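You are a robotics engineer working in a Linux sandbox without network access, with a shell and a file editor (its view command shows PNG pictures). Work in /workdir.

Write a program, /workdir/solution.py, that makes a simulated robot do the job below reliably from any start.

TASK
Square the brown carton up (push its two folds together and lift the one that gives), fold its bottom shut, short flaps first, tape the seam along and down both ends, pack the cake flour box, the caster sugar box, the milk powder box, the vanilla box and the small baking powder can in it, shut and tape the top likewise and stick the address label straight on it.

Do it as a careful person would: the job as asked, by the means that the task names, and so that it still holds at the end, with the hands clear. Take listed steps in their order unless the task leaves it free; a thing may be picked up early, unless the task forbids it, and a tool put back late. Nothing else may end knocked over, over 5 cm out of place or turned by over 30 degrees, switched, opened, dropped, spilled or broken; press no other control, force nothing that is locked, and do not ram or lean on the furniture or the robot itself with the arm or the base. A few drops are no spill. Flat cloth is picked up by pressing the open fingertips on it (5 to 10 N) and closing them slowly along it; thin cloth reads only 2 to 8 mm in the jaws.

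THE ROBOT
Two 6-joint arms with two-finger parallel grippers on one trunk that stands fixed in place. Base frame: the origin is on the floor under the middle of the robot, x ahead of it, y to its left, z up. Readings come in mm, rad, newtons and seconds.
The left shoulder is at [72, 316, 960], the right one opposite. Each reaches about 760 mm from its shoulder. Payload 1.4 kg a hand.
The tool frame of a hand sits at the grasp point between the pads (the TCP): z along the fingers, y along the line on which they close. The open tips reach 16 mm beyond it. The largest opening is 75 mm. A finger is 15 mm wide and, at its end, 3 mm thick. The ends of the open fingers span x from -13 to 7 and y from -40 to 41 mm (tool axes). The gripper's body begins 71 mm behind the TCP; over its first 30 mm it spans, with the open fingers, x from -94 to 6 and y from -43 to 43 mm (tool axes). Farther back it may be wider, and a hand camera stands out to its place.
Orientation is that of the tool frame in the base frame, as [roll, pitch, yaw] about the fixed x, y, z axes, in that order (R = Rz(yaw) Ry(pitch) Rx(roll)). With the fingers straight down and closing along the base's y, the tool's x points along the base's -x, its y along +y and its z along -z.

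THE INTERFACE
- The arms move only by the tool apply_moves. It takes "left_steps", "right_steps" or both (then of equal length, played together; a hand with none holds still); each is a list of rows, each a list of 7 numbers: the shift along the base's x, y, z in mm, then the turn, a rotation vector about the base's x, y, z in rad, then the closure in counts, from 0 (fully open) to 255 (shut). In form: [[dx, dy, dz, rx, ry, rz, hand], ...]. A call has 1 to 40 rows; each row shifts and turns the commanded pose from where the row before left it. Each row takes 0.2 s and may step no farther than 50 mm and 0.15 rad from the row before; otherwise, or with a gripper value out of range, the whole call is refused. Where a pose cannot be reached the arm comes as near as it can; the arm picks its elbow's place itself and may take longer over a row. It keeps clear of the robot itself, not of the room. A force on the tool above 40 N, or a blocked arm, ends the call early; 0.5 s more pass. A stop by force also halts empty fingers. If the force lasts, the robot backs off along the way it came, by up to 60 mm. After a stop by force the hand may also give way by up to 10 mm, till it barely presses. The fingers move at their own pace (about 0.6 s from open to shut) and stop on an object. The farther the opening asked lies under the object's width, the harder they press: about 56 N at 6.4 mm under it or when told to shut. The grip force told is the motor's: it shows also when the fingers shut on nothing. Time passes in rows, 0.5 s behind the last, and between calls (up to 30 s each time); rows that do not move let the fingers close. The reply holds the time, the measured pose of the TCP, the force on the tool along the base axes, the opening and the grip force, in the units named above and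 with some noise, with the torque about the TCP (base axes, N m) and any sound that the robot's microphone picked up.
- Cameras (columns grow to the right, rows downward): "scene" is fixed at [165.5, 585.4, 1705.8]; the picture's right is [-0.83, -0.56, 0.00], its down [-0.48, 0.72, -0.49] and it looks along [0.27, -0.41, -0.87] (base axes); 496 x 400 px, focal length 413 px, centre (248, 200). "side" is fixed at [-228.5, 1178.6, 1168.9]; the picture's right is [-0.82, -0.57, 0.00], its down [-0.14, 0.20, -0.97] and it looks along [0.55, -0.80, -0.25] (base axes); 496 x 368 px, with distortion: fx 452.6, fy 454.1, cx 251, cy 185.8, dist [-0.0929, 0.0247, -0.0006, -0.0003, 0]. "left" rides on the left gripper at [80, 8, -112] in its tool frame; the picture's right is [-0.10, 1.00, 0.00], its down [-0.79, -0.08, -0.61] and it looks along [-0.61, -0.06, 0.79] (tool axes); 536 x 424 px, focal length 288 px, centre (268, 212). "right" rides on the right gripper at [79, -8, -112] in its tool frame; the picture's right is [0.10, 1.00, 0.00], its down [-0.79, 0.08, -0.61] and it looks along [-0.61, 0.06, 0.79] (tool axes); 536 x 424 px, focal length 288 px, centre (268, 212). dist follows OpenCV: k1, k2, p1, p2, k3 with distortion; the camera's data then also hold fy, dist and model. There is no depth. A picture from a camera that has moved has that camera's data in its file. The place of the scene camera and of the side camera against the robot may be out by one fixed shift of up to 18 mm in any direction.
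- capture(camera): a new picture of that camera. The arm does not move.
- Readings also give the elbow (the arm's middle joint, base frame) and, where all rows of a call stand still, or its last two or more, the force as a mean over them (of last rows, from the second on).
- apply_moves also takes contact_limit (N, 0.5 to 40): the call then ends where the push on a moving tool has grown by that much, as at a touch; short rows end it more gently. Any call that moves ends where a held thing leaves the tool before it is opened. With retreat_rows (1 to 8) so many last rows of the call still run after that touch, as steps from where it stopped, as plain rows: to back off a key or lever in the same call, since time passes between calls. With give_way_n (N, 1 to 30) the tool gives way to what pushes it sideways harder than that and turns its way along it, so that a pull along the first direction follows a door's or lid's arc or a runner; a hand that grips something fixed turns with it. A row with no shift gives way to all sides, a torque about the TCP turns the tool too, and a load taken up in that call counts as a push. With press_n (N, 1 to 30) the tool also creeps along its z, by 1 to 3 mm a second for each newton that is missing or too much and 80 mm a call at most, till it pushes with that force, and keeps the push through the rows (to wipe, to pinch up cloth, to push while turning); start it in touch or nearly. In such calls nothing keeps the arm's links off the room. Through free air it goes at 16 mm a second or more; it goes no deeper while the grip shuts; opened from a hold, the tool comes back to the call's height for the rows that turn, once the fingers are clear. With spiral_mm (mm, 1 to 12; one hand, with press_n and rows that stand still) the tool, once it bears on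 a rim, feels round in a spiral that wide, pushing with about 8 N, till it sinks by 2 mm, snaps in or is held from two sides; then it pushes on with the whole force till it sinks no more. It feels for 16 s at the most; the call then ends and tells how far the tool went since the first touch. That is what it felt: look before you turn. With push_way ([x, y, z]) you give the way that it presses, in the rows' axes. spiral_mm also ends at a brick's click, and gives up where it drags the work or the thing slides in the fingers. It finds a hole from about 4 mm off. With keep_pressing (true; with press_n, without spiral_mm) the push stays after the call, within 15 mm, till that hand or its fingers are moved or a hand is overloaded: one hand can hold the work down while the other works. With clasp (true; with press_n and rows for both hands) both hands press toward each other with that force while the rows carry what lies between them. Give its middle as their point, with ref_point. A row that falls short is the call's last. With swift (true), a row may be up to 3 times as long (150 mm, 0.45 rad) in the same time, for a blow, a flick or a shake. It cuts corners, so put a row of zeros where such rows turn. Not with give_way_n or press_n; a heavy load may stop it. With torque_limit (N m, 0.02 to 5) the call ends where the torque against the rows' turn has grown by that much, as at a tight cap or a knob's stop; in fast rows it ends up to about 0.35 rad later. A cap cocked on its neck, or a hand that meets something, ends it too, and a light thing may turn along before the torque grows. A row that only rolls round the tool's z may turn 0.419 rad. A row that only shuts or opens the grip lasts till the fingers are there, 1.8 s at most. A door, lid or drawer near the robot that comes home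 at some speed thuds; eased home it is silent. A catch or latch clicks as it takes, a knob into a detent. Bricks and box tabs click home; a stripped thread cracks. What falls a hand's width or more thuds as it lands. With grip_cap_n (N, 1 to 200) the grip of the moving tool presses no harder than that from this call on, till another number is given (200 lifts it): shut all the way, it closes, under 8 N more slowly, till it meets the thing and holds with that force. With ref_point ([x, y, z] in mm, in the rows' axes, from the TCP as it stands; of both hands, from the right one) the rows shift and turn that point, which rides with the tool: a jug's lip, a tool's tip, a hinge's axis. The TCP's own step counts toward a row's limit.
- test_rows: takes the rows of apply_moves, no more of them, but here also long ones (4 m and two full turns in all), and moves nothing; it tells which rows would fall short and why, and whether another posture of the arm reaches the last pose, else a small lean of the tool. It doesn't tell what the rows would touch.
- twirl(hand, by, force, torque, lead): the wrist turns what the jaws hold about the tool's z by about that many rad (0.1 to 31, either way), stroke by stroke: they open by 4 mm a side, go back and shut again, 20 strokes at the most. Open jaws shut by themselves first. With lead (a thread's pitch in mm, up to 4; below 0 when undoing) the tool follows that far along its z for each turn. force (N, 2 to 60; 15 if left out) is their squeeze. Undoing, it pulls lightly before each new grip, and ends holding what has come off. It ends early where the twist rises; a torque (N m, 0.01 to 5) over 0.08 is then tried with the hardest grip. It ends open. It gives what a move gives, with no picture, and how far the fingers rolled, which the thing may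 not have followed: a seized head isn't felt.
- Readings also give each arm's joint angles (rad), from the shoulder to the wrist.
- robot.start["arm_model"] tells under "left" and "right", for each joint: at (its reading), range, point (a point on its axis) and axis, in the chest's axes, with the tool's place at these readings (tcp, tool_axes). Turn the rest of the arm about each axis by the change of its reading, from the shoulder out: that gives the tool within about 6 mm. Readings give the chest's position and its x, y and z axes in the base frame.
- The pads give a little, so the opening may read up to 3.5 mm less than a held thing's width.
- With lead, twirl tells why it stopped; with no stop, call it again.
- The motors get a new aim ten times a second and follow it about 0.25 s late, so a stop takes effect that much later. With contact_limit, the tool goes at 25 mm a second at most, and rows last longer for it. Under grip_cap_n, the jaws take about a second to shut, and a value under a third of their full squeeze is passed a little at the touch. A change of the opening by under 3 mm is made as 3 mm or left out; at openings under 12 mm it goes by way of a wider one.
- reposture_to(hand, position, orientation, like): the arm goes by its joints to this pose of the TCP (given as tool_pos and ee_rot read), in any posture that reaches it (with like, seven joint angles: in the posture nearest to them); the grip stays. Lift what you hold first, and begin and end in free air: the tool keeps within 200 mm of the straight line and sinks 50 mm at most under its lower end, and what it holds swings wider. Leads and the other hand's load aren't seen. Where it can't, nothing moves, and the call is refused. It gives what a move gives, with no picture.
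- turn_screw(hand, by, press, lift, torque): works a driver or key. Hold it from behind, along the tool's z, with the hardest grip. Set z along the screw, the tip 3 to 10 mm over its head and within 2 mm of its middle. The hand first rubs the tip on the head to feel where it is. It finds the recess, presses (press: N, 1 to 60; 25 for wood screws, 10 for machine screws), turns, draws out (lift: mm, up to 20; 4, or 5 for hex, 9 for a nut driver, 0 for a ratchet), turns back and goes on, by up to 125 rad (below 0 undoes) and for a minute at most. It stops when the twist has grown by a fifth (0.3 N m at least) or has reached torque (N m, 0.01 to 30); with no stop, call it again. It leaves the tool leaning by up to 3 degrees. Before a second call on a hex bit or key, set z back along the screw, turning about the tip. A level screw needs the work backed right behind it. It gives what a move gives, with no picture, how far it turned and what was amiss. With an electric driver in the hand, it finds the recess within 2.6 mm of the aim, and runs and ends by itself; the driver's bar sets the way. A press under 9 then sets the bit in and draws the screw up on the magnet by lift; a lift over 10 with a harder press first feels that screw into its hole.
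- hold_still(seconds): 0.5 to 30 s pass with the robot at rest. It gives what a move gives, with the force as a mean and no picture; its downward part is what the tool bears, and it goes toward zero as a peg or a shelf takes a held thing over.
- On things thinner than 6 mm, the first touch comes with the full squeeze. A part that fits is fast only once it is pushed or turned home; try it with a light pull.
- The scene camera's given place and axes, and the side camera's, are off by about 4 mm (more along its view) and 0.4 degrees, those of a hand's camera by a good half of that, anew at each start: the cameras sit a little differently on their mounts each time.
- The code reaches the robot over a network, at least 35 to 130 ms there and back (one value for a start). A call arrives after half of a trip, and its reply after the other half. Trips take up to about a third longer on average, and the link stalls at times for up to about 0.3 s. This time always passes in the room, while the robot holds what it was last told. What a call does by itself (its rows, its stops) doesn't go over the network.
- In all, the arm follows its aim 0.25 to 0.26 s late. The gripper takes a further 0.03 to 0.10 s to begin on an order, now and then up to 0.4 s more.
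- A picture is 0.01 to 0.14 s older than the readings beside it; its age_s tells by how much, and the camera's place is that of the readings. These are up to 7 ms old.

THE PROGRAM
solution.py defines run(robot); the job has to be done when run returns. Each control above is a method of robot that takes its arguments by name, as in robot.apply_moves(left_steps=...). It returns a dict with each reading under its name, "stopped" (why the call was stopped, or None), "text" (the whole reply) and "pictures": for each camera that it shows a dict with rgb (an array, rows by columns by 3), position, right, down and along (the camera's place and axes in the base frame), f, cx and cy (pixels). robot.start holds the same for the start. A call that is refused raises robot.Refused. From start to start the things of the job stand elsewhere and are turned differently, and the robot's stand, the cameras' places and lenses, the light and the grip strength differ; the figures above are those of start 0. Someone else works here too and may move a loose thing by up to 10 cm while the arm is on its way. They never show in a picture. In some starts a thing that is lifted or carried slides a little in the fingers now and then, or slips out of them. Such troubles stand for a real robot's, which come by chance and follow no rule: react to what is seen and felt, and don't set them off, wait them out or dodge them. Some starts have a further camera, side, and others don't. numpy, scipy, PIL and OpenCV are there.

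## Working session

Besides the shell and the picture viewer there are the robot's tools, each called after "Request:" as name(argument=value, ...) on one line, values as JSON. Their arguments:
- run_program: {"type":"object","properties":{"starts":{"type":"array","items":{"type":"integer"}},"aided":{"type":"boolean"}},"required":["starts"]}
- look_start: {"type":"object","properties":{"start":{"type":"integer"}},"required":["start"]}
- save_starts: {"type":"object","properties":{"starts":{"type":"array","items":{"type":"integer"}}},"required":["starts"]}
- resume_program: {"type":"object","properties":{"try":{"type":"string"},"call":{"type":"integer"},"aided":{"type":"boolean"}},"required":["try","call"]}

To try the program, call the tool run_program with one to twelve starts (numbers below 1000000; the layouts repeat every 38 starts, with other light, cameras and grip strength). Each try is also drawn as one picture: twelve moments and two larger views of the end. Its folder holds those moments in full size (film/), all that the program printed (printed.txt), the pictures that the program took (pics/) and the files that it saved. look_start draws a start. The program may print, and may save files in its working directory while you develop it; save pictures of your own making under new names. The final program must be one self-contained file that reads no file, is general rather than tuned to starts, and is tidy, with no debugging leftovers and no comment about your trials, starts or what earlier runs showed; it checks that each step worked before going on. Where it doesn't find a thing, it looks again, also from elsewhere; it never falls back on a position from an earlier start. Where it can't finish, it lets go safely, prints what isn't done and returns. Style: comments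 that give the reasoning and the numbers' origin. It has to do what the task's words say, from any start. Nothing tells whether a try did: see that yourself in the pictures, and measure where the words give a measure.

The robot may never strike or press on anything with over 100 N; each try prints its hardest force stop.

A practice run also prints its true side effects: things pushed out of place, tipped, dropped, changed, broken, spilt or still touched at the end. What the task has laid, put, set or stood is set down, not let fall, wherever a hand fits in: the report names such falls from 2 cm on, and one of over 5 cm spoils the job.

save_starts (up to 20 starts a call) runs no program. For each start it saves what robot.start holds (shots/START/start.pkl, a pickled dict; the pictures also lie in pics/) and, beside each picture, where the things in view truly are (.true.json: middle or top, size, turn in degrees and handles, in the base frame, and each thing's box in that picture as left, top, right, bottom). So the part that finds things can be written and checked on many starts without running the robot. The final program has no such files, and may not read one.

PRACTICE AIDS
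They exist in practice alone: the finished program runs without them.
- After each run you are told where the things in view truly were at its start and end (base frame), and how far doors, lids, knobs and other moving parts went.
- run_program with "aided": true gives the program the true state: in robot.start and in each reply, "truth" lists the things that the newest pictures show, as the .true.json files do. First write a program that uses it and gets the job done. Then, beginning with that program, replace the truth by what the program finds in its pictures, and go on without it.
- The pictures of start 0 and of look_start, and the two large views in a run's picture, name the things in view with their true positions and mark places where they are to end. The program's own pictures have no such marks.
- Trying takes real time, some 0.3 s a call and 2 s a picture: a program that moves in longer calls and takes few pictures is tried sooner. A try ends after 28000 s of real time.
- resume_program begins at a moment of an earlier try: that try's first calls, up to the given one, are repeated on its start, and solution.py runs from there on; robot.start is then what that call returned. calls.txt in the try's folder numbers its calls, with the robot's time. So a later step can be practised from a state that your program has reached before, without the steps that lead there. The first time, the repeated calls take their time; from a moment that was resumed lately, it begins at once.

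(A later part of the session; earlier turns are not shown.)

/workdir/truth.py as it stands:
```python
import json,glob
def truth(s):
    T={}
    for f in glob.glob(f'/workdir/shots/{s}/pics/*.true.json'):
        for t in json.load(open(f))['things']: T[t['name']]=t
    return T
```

```bash
cd /workdir && cat ex.py
```

```text
from dev import *
def square(r,C,u,along=-25,wr=7):
    v=cross(Z,u); C=C+along*u; A=C+110*v; Cc=C-260*v; yaw=np.degrees(np.arctan2(u[1],u[0]))
    R={h:rot(u,-s*35)@pointing(33,yaw,0) for h,s in SIDE.items()}
    w={LEFT:0,RIGHT:wr}
    tip={h:vec(7,-s*(3+w[h]/2),16) for h,s in SIDE.items()}
    hz={h:(w[h]+6)*np.sin(np.radians(35)) for h in SIDE}
    at=lambda h,p:(p-R[h]@tip[h],R[h])
    now=lambda h:r.arm[h].point(tip[h])
    def go(a,b,**k): r.follow({LEFT:[at(LEFT,a)],RIGHT:[at(RIGHT,b)]},**k)
    def push(F,d=v):
        for h,s in SIDE.items(): r.arm[h].push,r.arm[h].touch=-s*F*d,tip[h]
    def tell(t): print(t,now(LEFT),now(RIGHT),'d',round(np.linalg.norm(now(LEFT)-now(RIGHT)),1),'F',r.arm[RIGHT].force,'wall',wall(peek(r)))
    for h in SIDE: r.arm[h].grip=jaws(w[h])
    a,c=A+hz[LEFT]*Z,Cc+hz[RIGHT]*Z
    r.swing({LEFT:at(LEFT,a+9*v+90*Z),RIGHT:at(RIGHT,c-14*v+90*Z)})
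    go(a+9*v+18*Z,c-14*v+18*Z,speed=80,wait=1); r.settle(*SIDE,tries=2)
    go(a+9*v-4*Z,c-14*v-4*Z,speed=40,wait=1); tell('touch')
    a=now(LEFT); c[2]=now(RIGHT)[2]; span=lambda:np.linalg.norm(now(LEFT)-now(RIGHT))
    r.line(RIGHT,*at(RIGHT,c-14*v+2*Z),speed=30,wait=1); r.settle(RIGHT,within=1,tries=2); tell('hover')
    c=c+v*((a-c)@v-370)
    for k in range(3):
        r.line(RIGHT,*at(RIGHT,c+8*v+(2+2*k)*Z),speed=30,wait=1); tell('meet')
        if span()<374: break
    a,z=now(LEFT),c[2]; c=now(RIGHT); c[2]=z
    push(4); go(a-3*Z,c-3*Z,wait=1); tell('push')
    assert 365<span()<375
    push(9); go(a-3*Z,c-2*Z,wait=1); tell('push')
    assert 365<span()<375
    span0=span(); a,c=now(LEFT),now(RIGHT); v=unit((a-c)*[1,1,0]); B=c+150*v-5.2*Z
    def corner(t): t=np.radians(t); return B+150*(-v*np.cos(t)+Z*np.sin(t))
    last=2
    for th,F in ((4,15),(9,20),(24,16),(45,6),(70,3),(100,3)):
        push(F,unit(a-corner(th)))
        ts=np.linspace(last,th,2+int((th-last)/12))[1:]; last=th
        r.follow({LEFT:[at(LEFT,a-2*Z)]*len(ts),RIGHT:[at(RIGHT,corner(t)) for t in ts]},speed=60,wait=1); tell('th%d'%th)
        if th<=24: assert span()>span0-20
        if th==24: assert span()<span0-4
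    return dict(a=a,B=B,v=v,u=cross(v,Z),R=R,tip=tip)

def gun_truth(r,cams=('scene','right')):
    T=peek(r,cams)
    if 'red tape gun' not in T:
        import truth; l=truth.truth(36)['address label']; print('gun not listed'); T['red tape gun']=dict(centre=vec(*l['centre'][:2],777)+rot(Z,l['yaw']+90)@vec(89,147,0),yaw=l['yaw']+90)
    g=T['red tape gun']; return vec(*g['centre'])-SHIFT,rot(Z,g['yaw'])
def grasp_pose(G,flip,beta=0,ga=-72):
    o,Rg=G; a,b,c=Rg.T
    return o+Rg@vec(ga,-17,0),frame(-c*np.cos(np.radians(beta))+a*np.sin(np.radians(beta)),y=-b if flip else b)
def take(r,P,w=50):
    r.arm[RIGHT].grip=jaws(w)
    r.travel({RIGHT:(P[0]+90*Z,P[1])}); r.line(RIGHT,P[0]+30*Z,wait=1); r.settle(RIGHT,tries=2)
    r.line(RIGHT,P[0],speed=80,wait=1); r.grip({RIGHT:SHUT},wait=5); show(r,RIGHT,'gripped')
def pivot(G,deg):
    o,Rg=G; c=o+Rg@vec(34,7.5,0); Q=rot(Z,deg); return c+Q@(o-c),Q@Rg
def regrasp(r):
    G=gun_truth(r); take(r,grasp_pose(G,0,10))
    turn=next(d for d in range(-30,-90,-2) if r.arm[RIGHT].room(grasp_pose(pivot(G,d),1))>.1); print('turn',turn)
    r.follow({RIGHT:[grasp_pose(pivot(G,d),0,10) for d in np.linspace(0,turn,8)[1:]]},speed=100,wait=1); show(r,RIGHT,'pivoted')
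    r.grip({RIGHT:jaws(50)}); r.shift(RIGHT,90*Z)
    G2=gun_truth(r); r.room.things['gun']=gun_boxes(*G2); print(G2[0],pivot(G,turn)[0],np.degrees(rotvec(G2[1])))
    P=grasp_pose(G2,1); take(r,P)
    p,R=r.arm[RIGHT].pose(); G2=gun_truth(r,('scene',))
    return R.T@(G2[0]-p),R.T@G2[1]
SH=vec(16,11,0)
def gun_tool(hold,roller,az,psi):
    t=rot(Z,az)@X; a=-Z*np.cos(np.radians(psi))-t*np.sin(np.radians(psi)); b=-t*np.cos(np.radians(psi))+Z*np.sin(np.radians(psi))
    Rg=np.column_stack([a,b,cross(a,b)]); R=Rg@hold[1].T
    return roller-Rg@vec(141,-50,0)-R@hold[0],R
def leaning(h,along,lean,tilt):
    u=cross(along,Z); yaw=np.degrees(np.arctan2(u[1],u[0]))
    return rot(along,-tilt)@rot(u,-SIDE[h]*lean)@pointing(0,yaw)
def tip_at(p,R,tip=vec(-3,0,16)): return p-R@tip,R
def overfold(r,c,goal=138):
    v=c.R[:,0]*[1,1,0]; v=unit(v); B=c.wall(FRONT)[0]-110*v; B[2]=743.5
    top=lambda t:B+150*(-v*np.cos(np.radians(t))+Z*np.sin(np.radians(t)))+3.5*Z+70*v
    R=leaning(LEFT,v,18,12); L=r.arm[LEFT]; tip=vec(7,3,16)
    L.push=0*Z; p,R0=L.aim
    r.follow({LEFT:[(p+20*v+10*Z,R0),(p+70*v+170*Z,R0),tip_at(top(c.skew)+30*Z,R,tip)]},wait=1); r.settle(LEFT,tries=1)
    r.line(LEFT,*tip_at(top(c.skew)-6*Z,R,tip),speed=50,wait=1); c=carton_truth(r,c,tag='on top'); print(L.point(tip),top(c.skew),L.force)
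    r.arm[RIGHT].push=0*Z; r.follow({RIGHT:[(r.arm[RIGHT].aim[0]+d,r.arm[RIGHT].aim[1]) for d in (-25*v,-70*v+40*Z)]}); c=carton_truth(r,c,tag='right off')
    last=c.skew
    for th,dz in ((115,-6),(goal,-5),(115,-3),(95,0)):
        r.follow({LEFT:[tip_at(top(t)+dz*Z,R,tip) for t in np.linspace(last,th,4)[1:]]},speed=70,wait=1); last=th
        if th==goal: r.link.hold_still(seconds=12)
        c=carton_truth(r,c,tag='th%d'%th); print(L.point(tip),L.force)
    r.shift(LEFT,40*Z,wait=2); return carton_truth(r,c,tag='free')
CT={h:vec(-3,-SIDE[h]*3,16) for h in SIDE}
def clasp_poses(G,along,tilt,gap,lean=38):
    return {h:tip_at(G+SIDE[h]*(113.5+gap)*along,leaning(h,along,lean,tilt),CT[h]) for h in SIDE}
def both(r,poses,**k): return r.follow({h:[P[h] for P in poses] for h in SIDE},**k)
def tips(r): return [r.arm[h].point(CT[h]) for h in SIDE]
def clasp(r,G,along,tilt,top,F=5):
    for h in SIDE: r.arm[h].grip=SHUT
    r.swing(clasp_poses(G*[1,1,0]+top*Z,along,tilt/2,35),speed=200)
    both(r,[clasp_poses(G,along,tilt,22)],wait=1); r.settle(*SIDE,tries=1)
    both(r,[clasp_poses(G,along,tilt,-8)],speed=40,wait=1); a,b=tips(r); print('meet',a,b,(a-b)@along)
    for h in SIDE: r.arm[h].push=-SIDE[h]*F*along
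    both(r,[clasp_poses(G,along,tilt,-4)],speed=40,wait=2); a,b=tips(r); print('clasp',a,b,(a-b)@along,r.arm[LEFT].force,r.arm[RIGHT].force)
def short_flaps(r,c,end,deep,frm=0,holds=(0,)):
    along=unit(c.R[:,0]*[1,1,0]); near=-cross(along,Z)
    def P(phi,gap=0):
        o={}
        for h in SIDE:
            way,n=c.flap(end,h,phi); d=c.wall(h)[2]
            p=c.hinge(end,h)+56*way+(3.5+gap)*n+d*np.sign(d@near)*20
            o[h]=tip_at(p,leaning(h,along,np.interp(phi,(0,90,150,170),(36,24,2,-8)),np.interp(phi,(45,120),(22,10))),CT[h])
        return o
    r.travel(P(frm,22)); r.settle(*SIDE,tries=1)
    for hold in holds:
        both(r,[P(f) for f in np.linspace(frm,deep,9)],speed=90,wait=2); d=carton_truth(r,c,tag='deep%d'%deep); print(tips(r))
        if hold: r.link.hold_still(seconds=hold)
        frm=80
        both(r,[P(f) for f in np.linspace(deep,frm,5)[1:]]+[P(frm,30)],speed=90,wait=2); d=carton_truth(r,d,tag='rest after %d'%hold)
    return d
class Long:
    def __init__(s,c,end):
        s.c,s.end=c,end; s.along=unit(c.R[:,0]*[1,1,0]); s.out=cross(s.along,Z); s.top=c.p+50.5*Z
        s.near,s.far=(FRONT,BACK) if c.R[:,1]@s.out>0 else (BACK,FRONT)
def pinch_pose(c,key,h,lean,off,depth=16,bend=0):
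    way,n=c.flap(*key); s=SIDE[h]; along=c.R[:,0]*np.sign(c.R[1,0])
    p=c.hinge(*key)+(75-depth)*way+1.75*n+off*along
    way=way*np.cos(np.radians(bend))+n*np.sin(np.radians(bend)); l=np.radians(lean)
    return p,frame(-way*np.cos(l)-s*along*np.sin(l),x=s*along*np.cos(l)-way*np.sin(l))
def moved(c,Q,about,by=0*Z): return Carton(about+Q@(c.p-about)+by,Q@c.R,c.skew,c.flaps)
def corners(c): return np.array([c.hinge(e,w)+k*75*c.flap(e,w)[0]+3.5*c.wall(w)[1]+s*c.wall(w)[3]/2*c.wall(w)[2] for e in (BOTTOM,TOP) for w in WALLS for s in (1,-1) for k in (0,1)])
def resting(c,gap=0): return moved(c,np.eye(3),0*Z,(740+gap-corners(c)[:,2].min())*Z)
def stand_plan(c,goal,az,h=LEFT,lean=34,off=-20,bend=22,drag=50):
    along=unit(c.R[:,0]*[1,1,0]); key=(BOTTOM,BACK); az0=np.degrees(np.arctan2(along[1],along[0])); cs=[]; al=rot(Z,az)@X
    goal=vec(*goal,0)-drag/2*al
    for th,t,gap in ((0,0,0),(bend/2,0,0),(bend,0,0),(38,0,2),(55,.15,10),(72,.5,18),(90,1,22),(90,1,3)):
        cs.append(resting(Carton(c.p+t*(goal-c.p),rot(Z,t*(az-az0))@rot(along,th)@c.R,c.skew,c.flaps),gap))
    return cs,[pinch_pose(d,key,h,lean,off,bend=b) for d,b in zip(cs,[bend,bend/2]+[0]*9)]
def stand(r,c,goal,az,h=LEFT,drag=50,**k):
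    cs,P=stand_plan(c,goal,az,h,drag=drag,**k); a=r.arm[h]; back=-c.R[:,2]; al=cs[-1].R[:,0]
    a.grip=jaws(44); r.travel({h:(P[0][0]+55*back,P[0][1])}); r.line(h,P[0][0]+42*back,wait=1); r.settle(h,tries=1)
    r.line(h,*P[0],speed=70,wait=1); carton_truth(r,c,tag='in')
    a.grip=SHUT; r.follow({h:[(P[0][0]+z*Z,P[0][1]) for z in (0,4,10,16)]+P[1:3]},speed=80,wait=1); carton_truth(r,cs[2],tag='pinched'); print(cs[2].p,a.width)
    r.follow({h:P[3:-1]},speed=100,wait=2); carton_truth(r,cs[-2],tag='high'); print(cs[-2].p,a.width)
    p,R=P[-1]; H=cs[-1].hinge(BOTTOM,BACK); Q=rot(al,-9); p2,R2=H+Q@(p-H),Q@R
    r.line(h,p2,R2,speed=40,wait=1); carton_truth(r,cs[-1],tag='down')
    r.line(h,p2+drag*al,R2,speed=50,wait=1); carton_truth(r,cs[-1],tag='dragged')
    r.line(h,p+drag*al-4*Z,R,speed=40,wait=1); carton_truth(r,cs[-1],tag='level')
    r.grip({h:jaws(40)},wait=3); r.shift(h,-55*a.aim[1][:,2]); return carton_truth(r,cs[-1],tag='free')
def end_pinch(c,key,h,phi,lean,bulk,off=96,r0=55):
    way,n=c.flap(*key,phi); s=SIDE[h]; along=c.R[:,0]*np.sign(c.R[1,0]); l=np.radians(lean)
    return c.hinge(*key)+r0*way+1.75*n+s*off*along,frame(-way*np.cos(l)-s*along*np.sin(l),x=bulk*(s*along*np.cos(l)-way*np.sin(l)))
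def astride(c,end,h,off,z,lean,tilt=0,shift=0):
    g=Long(c,end); s=SIDE[h]; l=np.radians(lean)
    return tip_at(g.top+off*g.along+shift*g.out+(3.5+z)*Z,rot(g.along,-tilt)@frame(-Z*np.cos(l)-s*g.along*np.sin(l),x=s*g.along),vec(7,0,16))
def roll_flap(r,c,end,w,lean,most=75,F=5):
    a=r.arm[LEFT]; P=lambda f:end_pinch(c,(end,w),LEFT,f,lean,1,off=98,r0=55); f0=c.flaps[end,w]
    top=max(f for f in range(0,most+1,2) if all(a.room(P(g))>.06 for g in range(0,f+1,6)) and a.room(P(f))>.06)
    a.grip=jaws(32); a.touch=0*Z; r.travel({LEFT:back(P(f0),55)}); r.line(LEFT,*back(P(f0),45),wait=1); r.settle(LEFT,tries=2)
    r.line(LEFT,*P(f0),speed=70,wait=1); r.grip({LEFT:SHUT},wait=5); print(a.width,top)
    r.follow({LEFT:[(*P(f0),-F*Z)]+[P(f) for f in np.linspace(f0,top,8)[1:]]},speed=60,wait=1); d=carton_truth(r,c,tag='top'); show(r,LEFT)
    return d,P,top
def back(Q,d): return Q[0]-d*Q[1][:,2],Q[1]
def long8(r,c,end):
    g=Long(c,end); Rr=r.arm[RIGHT]
    d,P,top=roll_flap(r,c,end,g.near,76); r.link.hold_still(seconds=5); rest=.58*top
    r.follow({LEFT:[P((top+rest)/2),(*P(rest),0*Z)]},speed=70); r.grip({LEFT:jaws(30)},wait=3); r.line(LEFT,*back(P(rest),50),wait=1)
    c=carton_truth(r,c,tag='rest')
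    c,P,top=roll_flap(r,c,end,g.far,82,54)
    A=lambda z,t=0,s=0:astride(c,end,RIGHT,0,z,45,t,s)
    Rr.grip=OPEN; Rr.touch=vec(7,0,16); r.travel({RIGHT:A(75,10,-4)}); r.settle(RIGHT,tries=1)
    r.line(RIGHT,*A(36,4,-4),speed=70,wait=1); r.grip({RIGHT:jaws(55)}); carton_truth(r,c,tag='astride')
    r.arm[LEFT].grip=jaws(26); r.follow({LEFT:[(*P(top),0*Z)]},wait=2); r.line(LEFT,*back(P(top),50),wait=1); carton_truth(r,c,tag='handed')
    Rr.grip=jaws(36); r.line(RIGHT,*A(24),-8*Z,speed=50,wait=1); carton_truth(r,c,tag='z24'); show(r,RIGHT)
    Rr.grip=jaws(26); r.line(RIGHT,*A(0),-12*Z,speed=50,wait=1); carton_truth(r,c,tag='z0'); show(r,RIGHT)
    r.line(RIGHT,*A(0),-17*Z,speed=50,wait=1); carton_truth(r,c,tag='17N'); show(r,RIGHT)
    r.link.hold_still(seconds=10)
    for F in (14,11,8): r.line(RIGHT,*A(0),-F*Z,speed=50,wait=2); carton_truth(r,c,tag='%dN'%F); show(r,RIGHT)
    Rr.grip=jaws(50); r.follow({RIGHT:[(*A(30),0*Z),A(75,10)]},speed=70,wait=1)
    return carton_truth(r,c,tag='rest')
SOLE=vec(-57,0,-17)
def sole(c,end,off,z,twist,across=0,lean=0,a=41):
    g=Long(c,end); way=rot(Z,twist)@g.out; a=np.radians(a)
    return tip_at(g.top+off*g.along+across*g.out+(3.5+z)*Z,rot(way,-lean)@frame(way*np.sin(a)-Z*np.cos(a),x=way),SOLE)
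def press_shut(r,c,end,off=55,twist=15,lean=15,across=6):
    L=r.arm[LEFT]; S=lambda z,a=across:sole(c,end,off,z,twist,a,lean); L.grip=SHUT; L.touch=SOLE
    z0=75*np.cos(np.radians(min(c.flaps[end,FRONT],c.flaps[end,BACK])))
    r.travel({LEFT:S(z0+22)}); r.settle(LEFT,tries=1)
    for z,F in ((z0-4,1),(50,8),(36,14),(18,15),(0,13),(-2,17)):
        if z>z0-3: continue
        r.line(LEFT,*S(z,across*z/z0),-F*Z,speed=40,wait=1); d=carton_truth(r,c,tag='z%d'%z); show(r,LEFT)
    return d,S

def hold_shut(r,c,end,off=72,twist=15,lean=15,F=12):
    L=r.arm[LEFT]; S=lambda z:sole(c,end,off,z,twist,0,lean); L.grip=SHUT; L.touch=SOLE
    r.travel({LEFT:S(70)}); r.settle(LEFT,tries=1)
    r.follow({LEFT:[(*S(46),-1*Z),(*S(30),-5*Z),(*S(14),-8*Z),(*S(0),-F*Z)]},speed=50,wait=2); d=carton_truth(r,c,tag='shut'); show(r,LEFT)
    return d,S
def gun_in_hand(r,hold):
    a=r.arm[RIGHT]; a.load=(4.3,hold[0]+hold[1]@vec(10,0,0)); a.touch=hold[0]+hold[1]@vec(141,-50,0)
    B=np.vstack([rod((-150,-17,0),(-30,-17,0),16,6),rod((34,7.5,3),(34,7.5,3),60,1),rod((100,-30,0),(100,-30,0),32,1),rod((141,-50,-16),(141,-50,16),14,3)])
    a.held=carried(B,*hold); r.room.things.pop('gun',None)
def tellgun(r,g,tag):
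    a=r.arm[RIGHT]; M=np.array([g.along,g.out,Z]); T=peek(r); t=T.get('red tape gun',{})
    print(tag,f'#{r.link.n} roller',M@(a.point(a.touch)-g.top),'F',M@a.force,'tw',a.twist*10,'w',a.width,'gun',t.get('centre'),t.get('tilt'),[ (k,v) for k,v in T.items() if 'tape' in k and k not in('red tape gun','tape board')])
def straddle(r,c,end,off=85,lean=35,F=17,r0=55):
    L=r.arm[LEFT]; L.touch=vec(7,0,16); f0=(c.flaps[end,FRONT]+c.flaps[end,BACK])/2
    def A(f,k=1,up=0):
        s,co=np.sin(np.radians(f)),np.cos(np.radians(f))
        return (*astride(c,end,LEFT,off,r0*co+3.5*s-3.5+up,lean),-k*14*s*max(f-f0,0)/(90-f0)*Z,jaws(2*(75-r0*s+3.5*co)))
    L.grip=OPEN; r.travel({LEFT:A(f0,0,34)[:2]}); r.settle(LEFT,tries=2)
    r.follow({LEFT:[A(f0)]},speed=60,wait=1); carton_truth(r,c,tag='on'); show(r,LEFT)
    r.follow({LEFT:[A(f) for f in np.linspace(f0,72,4)[1:]]},speed=40,wait=1); carton_truth(r,c,tag='72'); show(r,LEFT)
    r.follow({LEFT:[A(81),A(90),A(90,F/14)]},speed=40,wait=2); d=carton_truth(r,c,tag='shut'); show(r,LEFT)
    return d,A
def true_hold(r,hold,tag=None):
    p,R=r.arm[RIGHT].pose(); t=peek(r).get('red tape gun',{})
    if 'handles' not in t: return vec(71,-17,0),hold[1]
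    o=vec(*t['centre'])-SHIFT; Rg=R@hold[1]
    u,v=unit(Rg@vec(-94,-17,0)),unit(vec(*t['handles'][0])-vec(*t['centre'])); Rg=turned(cross(u,v))@Rg
    h=(R.T@(o-p),R.T@Rg)
    if tag: print(tag,'hold',h[0],np.degrees(rotvec(h[1]@np.diag([1,-1,-1]))),'tilt',t['tilt'],round(np.degrees(np.arccos(Rg[2,2])),1))
    return h
def tellgun(r,g,tag):
    a=r.arm[RIGHT]; M=np.array([g.along,g.out,Z]); p,R=a.pose(); h=true_hold(r,(0*Z,np.diag([1.,-1,-1]))); Rg=R@h[1]; o=p+R@h[0]
    print(tag,f'#{r.link.n} roller',M@(a.point(a.touch)-g.top),'true',M@(o+Rg@vec(141,-50,0)-g.top),'axis',np.degrees(M@Rg[:,2])[[0,2]],'psi %.0f'%np.degrees(np.arctan2(-Rg[:,0]@g.along,-Rg[2,0])),'slip',h[0],np.degrees(rotvec(h[1]@np.diag([1,-1,-1])))[1:],'F',M@a.force)
```

```bash
cd /workdir && cat ex2.py dev.py
```

```text
from ex import *
import truth
def azimuth(v): return np.degrees(np.arctan2(v[1],v[0]))
TURNS=[pointing(t,a,k) for t in (0,15,30,45,60) for a in (range(0,360,30) if t else [0]) for k in range(0,360,30)]
TIP=np.array([(x,y,16.) for x in (-13,7) for y in (-3,3)])
def poke_pose(p,normal,R): return p-R@TIP[np.argmin(TIP@(normal@R))],R
def poke_plan(r,h,spots,others=None):
    # spots: (point, outward normal, carton boxes)
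    fixed=r.room.boxes(but=('carton',)); total=None; steps=[]
    for p,n,boxes in spots:
        found=[]
        for R in TURNS:
            if R[:,2]@n>0.1: continue
            P=poke_pose(p,n,R); q,room=joints_for(h,*P)
            if room<.12: continue
            B=arm_balls(h,q,0); far=np.linalg.norm(B[:,:3]-p,axis=1); B[:,3]+=np.minimum(.12*far,16); B=B[far>26]
            gap=gaps(B,boxes+fixed).min()
            if gap>0 and (others is None or apartness(arm_balls(h,q,0),others)>30): found.append((P,q,60*max(0,.4-room)+6*max(0,4-gap)))
        if not found: raise Trouble(f'no way for the {h} fingers to {np.round(p)}')
        Q,cost=np.array([f[1] for f in found])*JOINT_LEVER,np.array([f[2] for f in found])
        if total is None: total,before=cost,None
        else:
            M=total[None]+(cdist(Q,last)/20)**2; before=M.argmin(1); total=M.min(1)+cost
        steps.append((found,before)); last=Q
    k=total.argmin(); way=[]
    for found,before in steps[::-1]:
        way.insert(0,found[k][0]); k=before[k] if before is not None else None
    return way
def turn_round(r,c,az,goal):
    left=(az-azimuth(c.R[:,0]))%180; left+=180*(left<90)
    while left>8:
        a=azimuth(c.R[:,0]); c=yaw_stroke(r,c,left,goal); left-=(azimuth(c.R[:,0])-a+90)%360-90
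    return relabel(c,1)
def yaw_stroke(r,c,most,goal):
    best=(0,)
    for w in WALLS:
        m,n,_,wd=c.wall(w); d=m+3.5*n+cross(Z,n)*(wd/2-22)+22*Z-c.p; lo,hi=(-130,-28) if w in SIDE else (-120,-2)
        if lo<azimuth(d) and min(most,hi-azimuth(d))>best[0]: best=(min(most,hi-azimuth(d)),d,n)
    deg,d,n=best; ts=np.linspace(0,1,int(abs(deg)/14)+2)
    cs=[moved(c,rot(Z,deg*t),c.p,t*(vec(*goal,c.p[2])-c.p)) for t in ts]; ways={}; ns={}
    for h in SIDE:
        F=rot(Z,90+90*SIDE[h]); ns[h]=[rot(Z,deg*t)@F@n for t in ts]
        ways[h]=poke_plan(r,h,[(k.p+rot(Z,deg*t)@F@d,m,k.boxes()) for t,k,m in zip(ts,cs,ns[h])])
        r.arm[h].grip=SHUT
    off=lambda i,g,z=0:{h:(ways[h][i][0]+g*ns[h][i]+z*Z,ways[h][i][1]) for h in SIDE}
    r.travel(off(0,20)); r.settle(*SIDE,tries=1)
    r.follow({h:ways[h]+[off(-1,20)[h]] for h in SIDE},speed=70,wait=1)
    return see(r,cs[-1],'turned %d'%deg)
def strip(r,c,hold,to=113):
    g=Long(c,BOTTOM); az=azimuth(g.along); al=g.along; L=r.arm[LEFT]
    side=[0]; G=lambda s,z,psi,fs=0,fz=0:(*gun_tool(hold,g.top+s*al+z*Z+side[0]*g.out,az,psi),fs*al+fz*Z)
    H=L.aim; down=L.push; brace=lambda f:(*H,down-f*al)
    r.travel({RIGHT:G(-150,-48,-35)[:2]}); r.settle(RIGHT,tries=2)
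    r.follow({RIGHT:[G(-125,-48,-35),G(-125,-48,-35,6)],LEFT:[brace(0),brace(3)]},speed=40,wait=2); tellgun(r,g,'wall')
    r.follow({RIGHT:[G(-125,-12,-35,6,.5)]},speed=40,wait=1); tellgun(r,g,'up')
    r.follow({RIGHT:[G(-127,-12,-35),G(-138,0,-30),G(-132,26,-15),G(-100,28,5)],LEFT:[brace(0)]*4},speed=60,wait=1); r.settle(RIGHT,tries=1); see(r,c,'over')
    r.follow({RIGHT:[G(-100,10,5)]},speed=40,wait=1); tellgun(r,g,'touch')
    r.follow({RIGHT:[G(-100,14,5,0,-5)]},speed=40,wait=1); tellgun(r,g,'top')
    def onward(s):
        R=r.arm[RIGHT]; side[0]-=.7*(R.point(R.touch)-g.top)@g.out
        r.follow({RIGHT:[G(s,14,10,1,-5)]},speed=60,wait=1); tellgun(r,g,'s%d'%s)
    onward(-60); onward(-15)
    p,R=L.aim; r.follow({LEFT:[(p,R,0*Z),(p+40*Z+40*al,R)]},speed=100); r.travel({LEFT:PARK[LEFT]}); see(r,c,'left off')
    onward(to-8)
    r.follow({RIGHT:[G(to-8,16,10),G(to-8,50,0),G(to-20,115,-20)]},speed=100,wait=1); return see(r,c,'taped')
PARK={LEFT:(vec(330,500,990),pointing(20,10)),RIGHT:(vec(330,-440,990),pointing(20,-10))}
def put_gun(r,G,hold):
    a=r.arm[RIGHT]; R=G[1]@hold[1].T; p=G[0]-R@hold[0]
    r.travel({RIGHT:(p+60*Z,R)}); r.line(RIGHT,p+14*Z,wait=1); r.settle(RIGHT,tries=2); show(r,RIGHT,'over board')
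    r.line(RIGHT,p-2*Z,speed=40,wait=1); show(r,RIGHT,'down'); a.load=(0,0*Z)
    r.line(RIGHT,p,speed=40,wait=1); r.grip({RIGHT:jaws(50)},wait=3); a.held=None; r.shift(RIGHT,90*Z)
    G2=gun_truth(r); r.room.things['gun']=gun_boxes(*G2); print('gun',G2[0],azimuth(G2[1][:,0]),'meant',G[0],azimuth(G[1][:,0])); return G2

def take_gun(r,G,ga=-42,deep=6):
    P=grasp_pose(G,1,0,ga); P=(P[0]-deep*Z,P[1]); take(r,P); p,R=r.arm[RIGHT].pose(); hold=R.T@(G[0]-p),R.T@G[1]; print('hold',hold[0])
    r.grip({RIGHT:SHUT},wait=2); true_hold(r,hold,'gripped'); gun_in_hand(r,hold); r.shift(RIGHT,70*Z,speed=60,wait=2); show(r,RIGHT,'lifted')
    if __debug__: hold=true_hold(r,hold,'lifted')
    gun_in_hand(r,hold); return hold
def press_on(r,c,off=85,lean=35,F=17):
    L=r.arm[LEFT]; L.touch=vec(7,0,16); L.grip=jaws(56); A=lambda z:astride(c,BOTTOM,LEFT,off,z,lean)
    r.travel({LEFT:A(30)}); r.settle(LEFT,tries=1); r.follow({LEFT:[A(0),(*A(0),-F/2*Z),(*A(0),-F*Z)]},speed=50,wait=2); show(r,LEFT,'pressing')
def pivot_poses(G,along,gap,lean=38,twist=12):
    out={}
    for h,s in SIDE.items():
        R=rot(Z,-s*twist)@leaning(h,along,lean,20 if s>0 else 34); out[h]=poke_pose(G+s*(113.5+gap)*along,s*along,R)
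    return out
def turn_over(r,c,goal,az,F=5):
    g=Long(c,BOTTOM); al=g.along; G=c.p-42*Z-4*g.out; P=lambda G,gap=-3:pivot_poses(G,al,gap)
    for h in SIDE: r.arm[h].grip=SHUT
    r.travel(P(G,24)); r.settle(*SIDE,tries=2)
    both(r,[P(G,-5)],speed=40,wait=1); a,b=tips(r); print('meet',a,b,(a-b)@al)
    for h in SIDE: r.arm[h].push=-SIDE[h]*F*al+.6*Z
    both(r,[P(G)],speed=40,wait=2); print('clasp',tips(r)); see(r,c,'clasp')
    E=vec(*goal,740+101)+12*g.out; at=lambda t,u,z:(G+t*(E-G))*[1,1,0]+(740+z)*Z+u*g.out
    def turned_by(th,p): return moved(c,rot(Z,az-azimuth(g.along))@rot(g.along,th),G,p-G)
    both(r,[P(at(0,8,112))],speed=40); both(r,[P(at(.3,0,140))],speed=14); al=rot(Z,az)@X; P=lambda G,gap=-3:pivot_poses(G,al,gap)
    both(r,[{h:(*Q,-SIDE[h]*F*al+.6*Z) for h,Q in P(at(.6,-15,170)).items()}],speed=14,wait=8); see(r,turned_by(160,at(.6,-15,170)),'high')
    for t,u,z,th in ((1,-22,140,160),(1,-10,118,170),(1,0,99,180)):
        both(r,[P(at(t,u,z))],speed=25,wait=2); d=see(r,turned_by(th,at(t,u,z)),'z%d'%z); print(tips(r))
    for h in SIDE: r.arm[h].push=0*Z
    both(r,[P(at(1,0,101),0),P(at(1,0,101),25)],speed=50,wait=1)
    return relabel(see(r,d,'over'),2)
def splay(r,c,deep=-62,hold=6):
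    g=Long(c,BOTTOM)
    def P(phi,gap=0,up=0):
        o={}
        for h in SIDE:
            way,n=c.flap(BOTTOM,h,phi); R=leaning(h,g.along,np.interp(phi,(-110,0),(20,-8)),12 if h==LEFT else 26)
            o[h]=poke_pose(c.hinge(BOTTOM,h)+56*way-gap*n+up*Z-(0 if h==LEFT else 15)*g.out,-n,R)
        return o
    r.travel(P(0,24,50)); r.settle(*SIDE,tries=1); both(r,[P(0,20)],speed=100)
    both(r,[P(f) for f in np.linspace(0,deep,8)],speed=90,wait=2); d=see(r,c,'splayed')
    r.link.hold_still(seconds=hold); both(r,[P(f) for f in np.linspace(deep,-25,3)[1:]]+[P(-25,25,30)],speed=90,wait=2)
    return see(r,d,'rest')
GOODS={'cake flour box':((110,55,40),-45,36,0),'caster sugar box':((90,50,35),-35,-37,0),'milk powder box':((70,45,30),59,-40,0),'vanilla box':((75,30,28),60,40,0),'small baking powder can':((50,50,40),-10,38,40)}
def place_plan(r,c,name,packed):
    size,s,y,z=GOODS[name]; g=Long(c,BOTTOM); best=(-99,); boxes=c.boxes()+packed
    for lean,pitch,off in product((10,12,14,18),range(-25,11,5),(0,) if 'can' in name else (0,12,22)):
        Q=rot(g.along,-np.sign(y)*lean); B=Q@np.column_stack([g.along,-g.out,Z]); edge=vec(0,np.sign(y)*size[1]/2,-size[2]/2)
        mid=c.p*[1,1,0]+s*g.along+y*g.out+(747+z+size[2]/2)*Z; mid=mid+(B@np.eye(3))@(-edge)+Q.T@B@edge
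        T=rot(Y,pitch*-1)@frame(-Z,x=X); hold=(vec(off,0,size[2]/2-1),T); p,R=mid+B@hold[0],B@T
        if min(joints_for(LEFT,p+k*B[:,2],R)[1] for k in (0,185-z))<.08: continue
        gap=min(gaps(arm_balls(LEFT,joints_for(LEFT,p+k*B[:,2],R)[0],size[1]+6),boxes).min() for k in (0,25,50,80,110))
        score=min(gap,8)-.1*off-.05*lean-.03*abs(pitch)
        if score>best[0]: best=(score,gap,lean,pitch,off,hold,(p,R),B[:,2])
    print(name,'gap,lean,pitch,off',np.round(best[1:5],1)); return best[5:]
def pack(r,c,name,packed):
    L=r.arm[LEFT]; size,s,y,z=GOODS[name]; g=Long(c,BOTTOM); hold,P,up=place_plan(r,c,name,packed)
    t=truth.truth(36)[name]; m=vec(*t['centre'])-SHIFT; B=rot(Z,t['yaw']); B=B@rot(Z,180*(B[0,0]>0)); p,R=m+B@hold[0],B@hold[1]
    L.grip=jaws(min(75,size[1]+22)); r.travel({LEFT:(p+60*Z,R)}); r.line(LEFT,p+32*Z,wait=1); r.settle(LEFT,tries=2); r.line(LEFT,p,speed=60,wait=1)
    r.grip({LEFT:SHUT},wait=6,grip_cap_n=16); show(r,LEFT,'gripped'); r.room.things.pop(name)
    box=Box(0*Z,np.eye(3),size).corners(); L.held=np.column_stack([(box-hold[0])@hold[1],np.full(8,4)]); L.load=(size[0]*size[1]*size[2]/170000,-hold[0]@hold[1])
    r.shift(LEFT,60*Z,speed=100); r.travel({LEFT:(P[0]+(185-z)*up,P[1])}); r.settle(LEFT,tries=1); T=peek(r,('scene','left')); print('over',T.get(name))
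    r.line(LEFT,P[0]+25*up,speed=90,wait=1); r.settle(LEFT,tries=1); show(r,LEFT,'low')
    r.line(LEFT,P[0]-1*up,speed=40,wait=1); show(r,LEFT,'down'); peek(r,('left',)); L.load=(0,0*Z); L.held=None
    r.grip({LEFT:jaws(size[1]+9)},wait=3); r.line(LEFT,P[0]+(175-z)*up,speed=100,wait=1); T=peek(r,('scene','left'))
    d=see(r,c,'packed'); t=T.get(name)
    if t: print('  at',np.array([g.along,g.out,Z])@(vec(*t['centre'])-SHIFT-d.p*[1,1,0]),t['yaw'],t['tilt'])
    packed.append(Box(c.p*[1,1,0]+s*g.along+y*g.out+(747+z+size[2]/2)*Z,np.column_stack([g.along,-g.out,Z]),size)); return d
def short2(r,c,deep):
    g=Long(c,BOTTOM)
    def P(f,gap=0,frm={h:c.flaps[BOTTOM,h] for h in SIDE}):
        o={}
        for h in SIDE:
            phi=np.interp(f,(0,90,166),(frm[h],90,deep[h])); way,n=c.flap(BOTTOM,h,phi)
            o[h]=tip_at(c.hinge(BOTTOM,h)+56*way+(3.5+gap)*n-20*g.out,leaning(h,g.along,np.interp(phi,(-25,0,90,150,170),(42,36,24,2,-8)),np.interp(phi,(45,120),(22 if h==LEFT else 30,10))),CT[h])
        return o
    for h in SIDE: r.arm[h].grip=SHUT
    r.travel(P(0,22)); r.settle(*SIDE,tries=1)
    both(r,[P(f) for f in np.linspace(0,166,10)],speed=90,wait=2); d=see(r,c,'deep'); r.link.hold_still(seconds=9)
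    both(r,[P(f) for f in np.linspace(166,80,5)[1:]]+[P(80,30)],speed=90,wait=2); return see(r,d,'rest')
def crease(r,c,w,lean,most,F=5,held=None):
    a=r.arm[LEFT]; P=lambda f:end_pinch(c,(BOTTOM,w),LEFT,f,lean,1,off=98,r0=55); f0=c.flaps[BOTTOM,w]
    top=max(f for f in range(0,most+1,2) if all(a.room(P(g))>.06 for g in range(0,f+1,6)) and a.room(P(f))>.06)
    a.grip=jaws(32); a.touch=0*Z; r.travel({LEFT:back(P(f0),55)}); r.line(LEFT,*back(P(f0),45),wait=1); r.settle(LEFT,tries=2)
    r.line(LEFT,*P(f0),speed=70,wait=1); r.grip({LEFT:SHUT},wait=5,grip_cap_n=200); print('w',a.width,'top',top)
    r.follow({LEFT:[(*P(f0),-F*Z)]+[P(f) for f in np.linspace(f0,34,5)[1:]]},speed=60,wait=1); d=see(r,c,'mid'); show(r,LEFT)
    assert not __debug__ or d.flaps[BOTTOM,w]>20
    if held: r.follow({RIGHT:held},speed=100); r.travel({RIGHT:PARK[RIGHT]}); d=see(r,c,'sole off')
    r.follow({LEFT:[P(f) for f in np.linspace(34,top,5)[1:]]},speed=60,wait=1); d=see(r,c,'top'); show(r,LEFT)
    r.link.hold_still(seconds=5); rest=.58*top
    r.follow({LEFT:[P((top+rest)/2),(*P(rest),0*Z)]},speed=70); r.grip({LEFT:jaws(30)},wait=3); r.line(LEFT,*back(P(rest),50),wait=1)
    return see(r,d,'rest')
def flatten(r,c,off=55,twist=15,lean=15):
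    g=Long(c,BOTTOM); L=r.arm[LEFT]; L.grip=SHUT; L.touch=SOLE; S=lambda z,a:sole(c,BOTTOM,off,z,twist,a,lean,37)
    fn,ff=np.radians([c.flaps[BOTTOM,g.near],c.flaps[BOTTOM,g.far]]); z0,z1=75*np.cos(min(fn,ff)),75*np.cos(max(fn,ff)); a0=75*(np.sin(fn)-np.sin(ff))
    r.travel({LEFT:S(z0+22,a0)}); r.settle(LEFT,tries=1)
    r.line(LEFT,*S(z0-6,a0),-1*Z,speed=40,wait=1); see(r,c,'touch')
    for z,F in ((z1-8,8),(36,13),(18,13),(0,13)):
        r.line(LEFT,*S(z,0),-F*Z,speed=40,wait=1); d=see(r,c,'z%d'%z); show(r,LEFT)
    r.link.hold_still(seconds=9); r.follow({LEFT:[(*S(25,0),-3*Z),(*S(45,0),0*Z),S(75,0)]},speed=70,wait=1); return see(r,d,'rest')
def slide(r,c,goal,az,F=7):
    deg=(az-azimuth(c.R[:,0])+90)%180-90; ts=np.linspace(0,1,4)
    cs=[moved(c,rot(Z,deg*t),c.p,t*(vec(*goal,c.p[2])-c.p)) for t in ts]; ways={}; ns={}
    for h,s in SIDE.items():
        ns[h]=[s*k.R[:,0] for k in cs]
        ways[h]=poke_plan(r,h,[(k.p+113.5*n+5*Z,n,k.boxes()) for k,n in zip(cs,ns[h])]); r.arm[h].grip=SHUT; r.arm[h].touch=vec(-3,0,16)
    off=lambda i,g,f=0:{h:(ways[h][i][0]+g*ns[h][i],ways[h][i][1],-f*ns[h][i]) for h in SIDE}
    r.travel({h:P[:2] for h,P in off(0,22).items()}); r.settle(*SIDE,tries=1)
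    both(r,[off(0,-5)],speed=40,wait=1); both(r,[off(0,-3,F)],speed=40,wait=1); see(r,c,'clasp')
    both(r,[off(i,-3,F) for i in range(1,4)],speed=50,wait=2); see(r,cs[-1],'slid')
    both(r,[off(-1,0),off(-1,22)],speed=50,wait=1); return see(r,cs[-1],'free')

def spread(r,c,deep=-22,F=6,hold=6):
    g=Long(c,BOTTOM); ways={}; ns={}; others=None
    for h,w in ((LEFT,g.far),(RIGHT,g.near)):
        ns[h]=-c.wall(w)[1]; l=np.radians(33); R=rot(cross(Z,ns[h]),-10)@frame(-Z*np.cos(l)-SIDE[h]*g.along*np.sin(l),x=SIDE[h]*g.along)
        ways[h]=[poke_pose(c.hinge(BOTTOM,w)+52*c.flap(BOTTOM,w,phi)[0],ns[h],R) for phi in (c.flaps[BOTTOM,w],deep)]
        r.arm[h].grip=SHUT; r.arm[h].touch=vec(-3,0,16); print(h,[np.round(100*c.R.T@R[:,k]) for p,R in ways[h] for k in (2,0)])
    off=lambda i,g,f=0,z=0:{h:(ways[h][i][0]+g*ns[h]+z*Z,ways[h][i][1],-f*ns[h]) for h in SIDE}
    r.travel({h:P[:2] for h,P in off(0,15,0,45).items()}); r.settle(*SIDE,tries=1)
    both(r,[off(0,15),off(0,6,0),off(1,0,F)],speed=60,wait=2); d=see(r,c,'spread'); print(tips(r)); r.link.hold_still(seconds=hold)
    both(r,[off(0,4),off(0,8,0,45)],speed=70,wait=1); return see(r,d,'rest')

def hold_shorts(r,c,twist=88,across=31):
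    a=r.arm[RIGHT]; a.grip=SHUT; a.touch=SOLE; g=Long(c,BOTTOM)
    def S(z):
        p,R=sole(c,BOTTOM,0,z,twist,0,10,37); return p+across*g.out,R
    r.travel({RIGHT:S(62)}); r.settle(RIGHT,tries=1)
    r.follow({RIGHT:[S(35),(*S(-6),-4*Z)]},speed=60,wait=1); d=see(r,c,'held'); show(r,RIGHT)
    return d,[(*S(10),0*Z),S(95)]
def tell_label(r,tag,cams=('scene','right')):
    t=peek(r,cams).get('address label',{}); p,R=r.arm[RIGHT].pose()
    print(tag,f'#{r.link.n}',t.get('centre'),t.get('size'),t.get('yaw'),t.get('tilt'),t.get('foot_top_z'),'in hand',R.T@(vec(*t['centre'])-SHIFT-p) if t else None,'w',r.arm[RIGHT].width)
def take_label(r,az=30,pitch=30,depth=20):
    l=truth.truth(36)['address label']; p,G=vec(*l['centre'])-SHIFT,rot(Z,l['yaw']+90); a=r.arm[RIGHT]
    R=G@rot(Z,az)@rot(Y,pitch)@frame(X,y=Z); way=G@rot(Z,az)@X; P=p+G@vec(-57+depth,0,1)-R@vec(-3,0,16)
    r.room.things['feeder']=[Box(p*[1,1,0]+784*Z+37*G[:,0],G,(118,120,76)),Box(p,G,(114,76,2))]
    a.grip=jaws(36); r.travel({RIGHT:(P-42*way,R),LEFT:(vec(300,60,1000),pointing(50,-60))}); r.settle(RIGHT,tries=2); tell_label(r,'before',('scene','left','right'))
    r.line(RIGHT,P,speed=40,wait=1); tell_label(r,'in',('scene','left','right'))
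    r.grip({RIGHT:SHUT},wait=5); tell_label(r,'shut',('scene','left','right'))
    r.shift(RIGHT,12*Z-10*way,speed=30,wait=1); tell_label(r,'up12',('scene','left','right'))
    r.shift(RIGHT,40*Z-20*way,speed=40,wait=1); tell_label(r,'up52',('scene','left','right'))
    r.shift(RIGHT,60*Z,speed=60,wait=2); tell_label(r,'up112',('scene','left','right'))
    return G
def lay_label(r,c,skew=23,depth=19):
    a=r.arm[RIGHT]; al=unit(c.R[:,0]*[1,1,0]); al*=np.sign(al[0]); left=cross(Z,al); top=c.p+54*Z; mid=top-36*left; C=np.column_stack([al,left,Z])
    k=np.radians(skew); long=vec(-np.sin(k),0,np.cos(k)); Lh=np.column_stack([long,cross(Y,long),Y])
    def H(s,z,pitch): R=C@rot(Y,pitch)@Lh.T; return mid+s*al+z*Z-R@vec(-3,0,16),R
    s0=-57+depth; cams=('scene','left')
    def tell(tag):
        t=peek(r,cams).get('address label',{}); print(tag,f'#{r.link.n}',C.T@(vec(*t['centre'])-SHIFT-mid) if t else None,'yaw',t.get('yaw',0)+90-azimuth(al),t.get('tilt'),t.get('foot_top_z'),'tip',C.T@(a.point(vec(-3,0,16))-mid),a.force)
    r.travel({LEFT:(vec(380,200,990),pointing(45,-70)),RIGHT:H(s0+18,85,25)}); r.settle(RIGHT,tries=2); tell('over')
    r.line(RIGHT,*H(s0+16,52,25),speed=40,wait=1); tell('z52')
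    r.follow({RIGHT:[H(s0+7,35,25),H(s0+2,20,25)]},speed=30,wait=1); tell('z20')
    r.follow({RIGHT:[H(s0,6,25)]},speed=30,wait=1); tell('z6'); ck(r,'laid',dict(c=c))
    r.grip({RIGHT:jaws(10)},wait=4); tell('open')
    r.line(RIGHT,*H(s0-12,9,25),speed=30,wait=1); tell('back12')
    r.line(RIGHT,*H(s0-40,10,25),speed=30,wait=1); tell('back40')
    r.line(RIGHT,*H(s0-60,50,25),speed=60,wait=1); tell('away'); ck(r,'loose',dict(c=c))
import sys,pickle,os,glob,time,copy
import numpy as np
np.set_printoptions(precision=1,suppress=True,linewidth=170)
import sol
from sol import *
KNOWN=('clock','left_','right_','chest','left joints allow','right joints allow')
class Link:
    def __init__(s,robot,n=0): s.r=robot; s.start=robot.start; s.n=n; s.truth={}; s.clock=robot.start.get('clock',0)
    def __getattr__(s,name):
        f=getattr(s.r,name)
        def call(**kw):
            r=f(**kw); s.n+=1; s.clock=r.get('clock',s.clock)
            if r.get('truth'): s.truth={t['name']:t for t in r['truth']}
            if name!='capture':
                x=[l for l in r['text'].split('\n') if not l.startswith(KNOWN+('stops so far',))]
                if x: print('   !',s.n,name,' | '.join(x)[:230])
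            return r
        return call
def begin(robot,frm=None,tag=None):
    sys.stdout=open('log.txt','w',buffering=1)
    if frm is None:
        r=Robot(Link(robot)); furnish(r); return r,{}
    d=sorted(glob.glob(f'/workdir/runs/{frm}*'))[-1]
    n,arms,st=pickle.load(open(f'{d}/ck_{tag}.pkl','rb'))
    L=Link(robot,n); r=Robot.__new__(Robot); r.link=L; r.arm=arms; r.reading=robot.start
    for h,a in arms.items():
        for k,val in Arm(h,pickle.load(open('/workdir/shots/0/start.pkl','rb'))).__dict__.items(): a.__dict__.setdefault(k,val)
        if isinstance(a.push,tuple): a.push,a.touch=a.push
        if h+'_tool_pos' in robot.start:
            old=a.read_pose[0]; a.read(robot.start)
            if np.linalg.norm(old-a.read_pose[0])>2: print('RESUME MISMATCH',h,old,a.read_pose[0])
            assert np.linalg.norm(old-a.read_pose[0])<8
    r.room=Room(); furnish(r)
    if 'c' in st: r.room.things['carton']=st['c'].boxes()
    return r,st
def ck(r,tag,st=None):
    r.grip({h:a.grip for h,a in r.arm.items()},wait=1)
    pickle.dump((r.link.n,r.arm,st or {}),open(f'ck_{tag}.pkl','wb')); print('== CK',tag,'call',r.link.n,'t',r.link.clock)
def show(r,h,tag=''):
    a=r.arm[h]; p,R=a.pose()
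    print(f"{tag} {h[0]} p={p} err={p-a.aim[0]} rot={np.degrees(rotvec(R@a.aim[1].T))} F={a.force} w={a.width}")
def state(r,tag='',cams=('scene',)):
    T={}
    for c in cams: r.link.capture(camera=c); T.update(r.link.truth)
    c=T.get('brown carton',{}); ins=T.get('brown carton inside',{})
    print(tag,f'#{r.link.n} carton',c.get('centre'),c.get('yaw'),c.get('tilt'),'in',ins.get('top'),' '.join(''.join(w[0] for w in n.split()[2:])+'=%g'%t['now'] for n,t in sorted(T.items()) if 'now' in t))
    return T

_look=Robot.look
def look(self,hand,*a,**k):
    v=_look(self,hand,*a,**k); v.truth=dict(getattr(self.link,'truth',{})); v.tool=self.arm[hand].pose(); v.n=getattr(self.link,'n',0)
    pickle.dump(v,open(f'view_{v.n:04d}.pkl','wb')); return v
Robot.look=look

_send=Robot.send
def send(self,rows,**k):
    ok=_send(self,rows,**k)
    with open('lag.pkl','ab') as f:
        for h in rows:
            a=self.arm[h]; pickle.dump((h,a.q,joints_for(h,*a.command)[0],a.force,a.twist),f)
    return ok
Robot.send=send

def wall(T):
    for n in ('left wall','right wall'):
        if 'brown carton '+n in T: return T['brown carton '+n]['now']
    if 'brown carton back wall' in T: return 180-T['brown carton back wall']['now']
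def peek(r,cams=('scene',)):
    T={}
    for c in cams: r.link.capture(camera=c); T.update(r.link.truth)
    return T

SHIFT=vec(16,11,0)
def carton_truth(r,guess,cams=('scene',),tag=''):
    T=peek(r,cams); obs=[]
    c=copy.deepcopy(guess); w=wall(T)
    if w is not None: c.skew=w
    for n,t in T.items():
        k=n.split()
        if n.endswith('flap'): key=(TOP if k[3]=='top' else BOTTOM,k[2]); c.flaps[key]=t['now']; obs.append((key,vec(*t['pivot'])-SHIFT))
    def res(x):
        d=Carton(x[:3],turned(x[3:6])@guess.R,c.skew); o=[d.hinge(*k)+1.75*d.wall(k[1])[1]-p for k,p in obs]
        f=d.wall(FRONT)[0]-1.75*d.R[:,1]
        if 'brown carton' in T: o.append(f-vec(*T['brown carton']['centre'])+SHIFT)
        if 'brown carton inside' in T: o.append(f+76.5*d.R[:,1]-44.5*d.R[:,2]-vec(*T['brown carton inside']['top'])+SHIFT)
        return np.r_[np.ravel(o),x[3:6]*.5]
    s=least_squares(res,np.r_[guess.p,0,0,0]); c.p,c.R=s.x[:3],turned(s.x[3:6])@guess.R
    print(tag,f'#{r.link.n} p',c.p,'along az %.0f el %.0f'%(np.degrees(np.arctan2(c.R[1,0],c.R[0,0])),np.degrees(np.arcsin(c.R[2,0]))),'top pitch %.0f'%np.degrees(np.arctan2(c.R[2,2],c.R[:,2]@cross(c.R[:,0],Z))),'skew',c.skew if w is not None else '?',' '.join(f"{'t' if k[0]>0 else 'b'}{k[1][0]}={c.flaps[k]:.0f}" for k,_ in obs if abs(c.flaps[k])>1),'res %.1f/%d'%(np.abs(s.fun).max(),len(obs)))
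    r.room.things['carton']=c.boxes()
    return c

def gun_boxes(o,Rg): return [Box(o+Rg@vec(*p),Rg,s) for p,s in (((-90,-17,0),(126,22,28)),((34,7.5,3),(104,104,58)),((115,-38,0),(78,48,56)))]
def furnish(r,n=36):
    import truth; T=truth.truth(n); th=r.room.things
    for k,t in T.items():
        if k.endswith(('box','can')): th[k]=[Box(vec(*t['centre'])-SHIFT,rot(Z,t['yaw']),t['size'])]
    l=T['address label']; p,R=vec(*l['centre'])-SHIFT,rot(Z,l['yaw']); G=R@rot(Z,90)
    th['feeder']=[Box(p*[1,1,0]+784*Z+18*G[:,0],G,(155,120,80))]
    th['gun']=gun_boxes(p*[1,1,0]+G@vec(89,147,777),G)
    th['leaflet']=[Box((760,70,850),np.eye(3),(200,420,220))]

def relabel(c,k):
    # k: 0 same, 1 half turn about the top axis, 2 about the seam, 3 about the across axis
    S=np.diag([(1,1,1),(-1,-1,1),(1,-1,-1),(-1,1,-1)][k]).astype(float)
    sw={FRONT:BACK,BACK:FRONT,LEFT:RIGHT,RIGHT:LEFT}
    m=lambda e,w:(e*int(S[2,2]),sw[w] if (S[0,0] if w in SIDE else S[1,1])<0 else w)
    return Carton(c.p,c.R@S,c.skew if k<2 else 180-c.skew,{m(*key):v for key,v in c.flaps.items()})
def see(r,guess,tag='',cams=('scene',)):
    T=peek(r,cams); w=wall(T); best=None
    for k in range(4):
        c=relabel(guess,k); obs=[]
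        if w is not None: c.skew=w
        for n,t in T.items():
            q=n.split()
            if n.endswith('flap'): key=(TOP if q[3]=='top' else BOTTOM,q[2]); c.flaps[key]=t['now']; obs.append((key,vec(*t['pivot'])-SHIFT,vec(*t['axis'])))
        def res(x):
            d=Carton(x[:3],turned(x[3:6])@c.R,c.skew); o=[d.hinge(*key)+1.75*d.wall(key[1])[1]-p for key,p,_ in obs]
            o+=[60*(cross(*d.flap(*key,0)[::-1])-a) for key,_,a in obs]
            f=d.wall(FRONT)[0]-1.75*d.R[:,1]
            if 'brown carton' in T: o.append(f-vec(*T['brown carton']['centre'])+SHIFT)
            return np.r_[np.ravel(o),x[3:6]*.5]
        s=least_squares(res,np.r_[c.p,0,0,0]); cost=np.linalg.norm(s.x[3:6])+np.abs(s.fun).max()/20
        if best is None or cost<best[0]: best=(cost,relabel(Carton(s.x[:3],turned(s.x[3:6])@c.R,c.skew,c.flaps),k),np.abs(s.fun).max(),len(obs))
    c=best[1]
    print(tag,f'#{r.link.n} p',c.p,'az %.0f el %.0f'%(np.degrees(np.arctan2(c.R[1,0],c.R[0,0])),np.degrees(np.arcsin(c.R[2,0]))),'pitch %.0f'%np.degrees(np.arctan2(c.R[2,2],c.R[:,2]@cross(c.R[:,0],Z))),'skew',c.skew if w is not None else '?',' '.join(f"{'t' if k[0]>0 else 'b'}{k[1][0]}={v:.0f}" for k,v in c.flaps.items() if abs(v)>1),'res %.1f/%d'%best[2:])
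    r.room.things['carton']=c.boxes()
    return c
```

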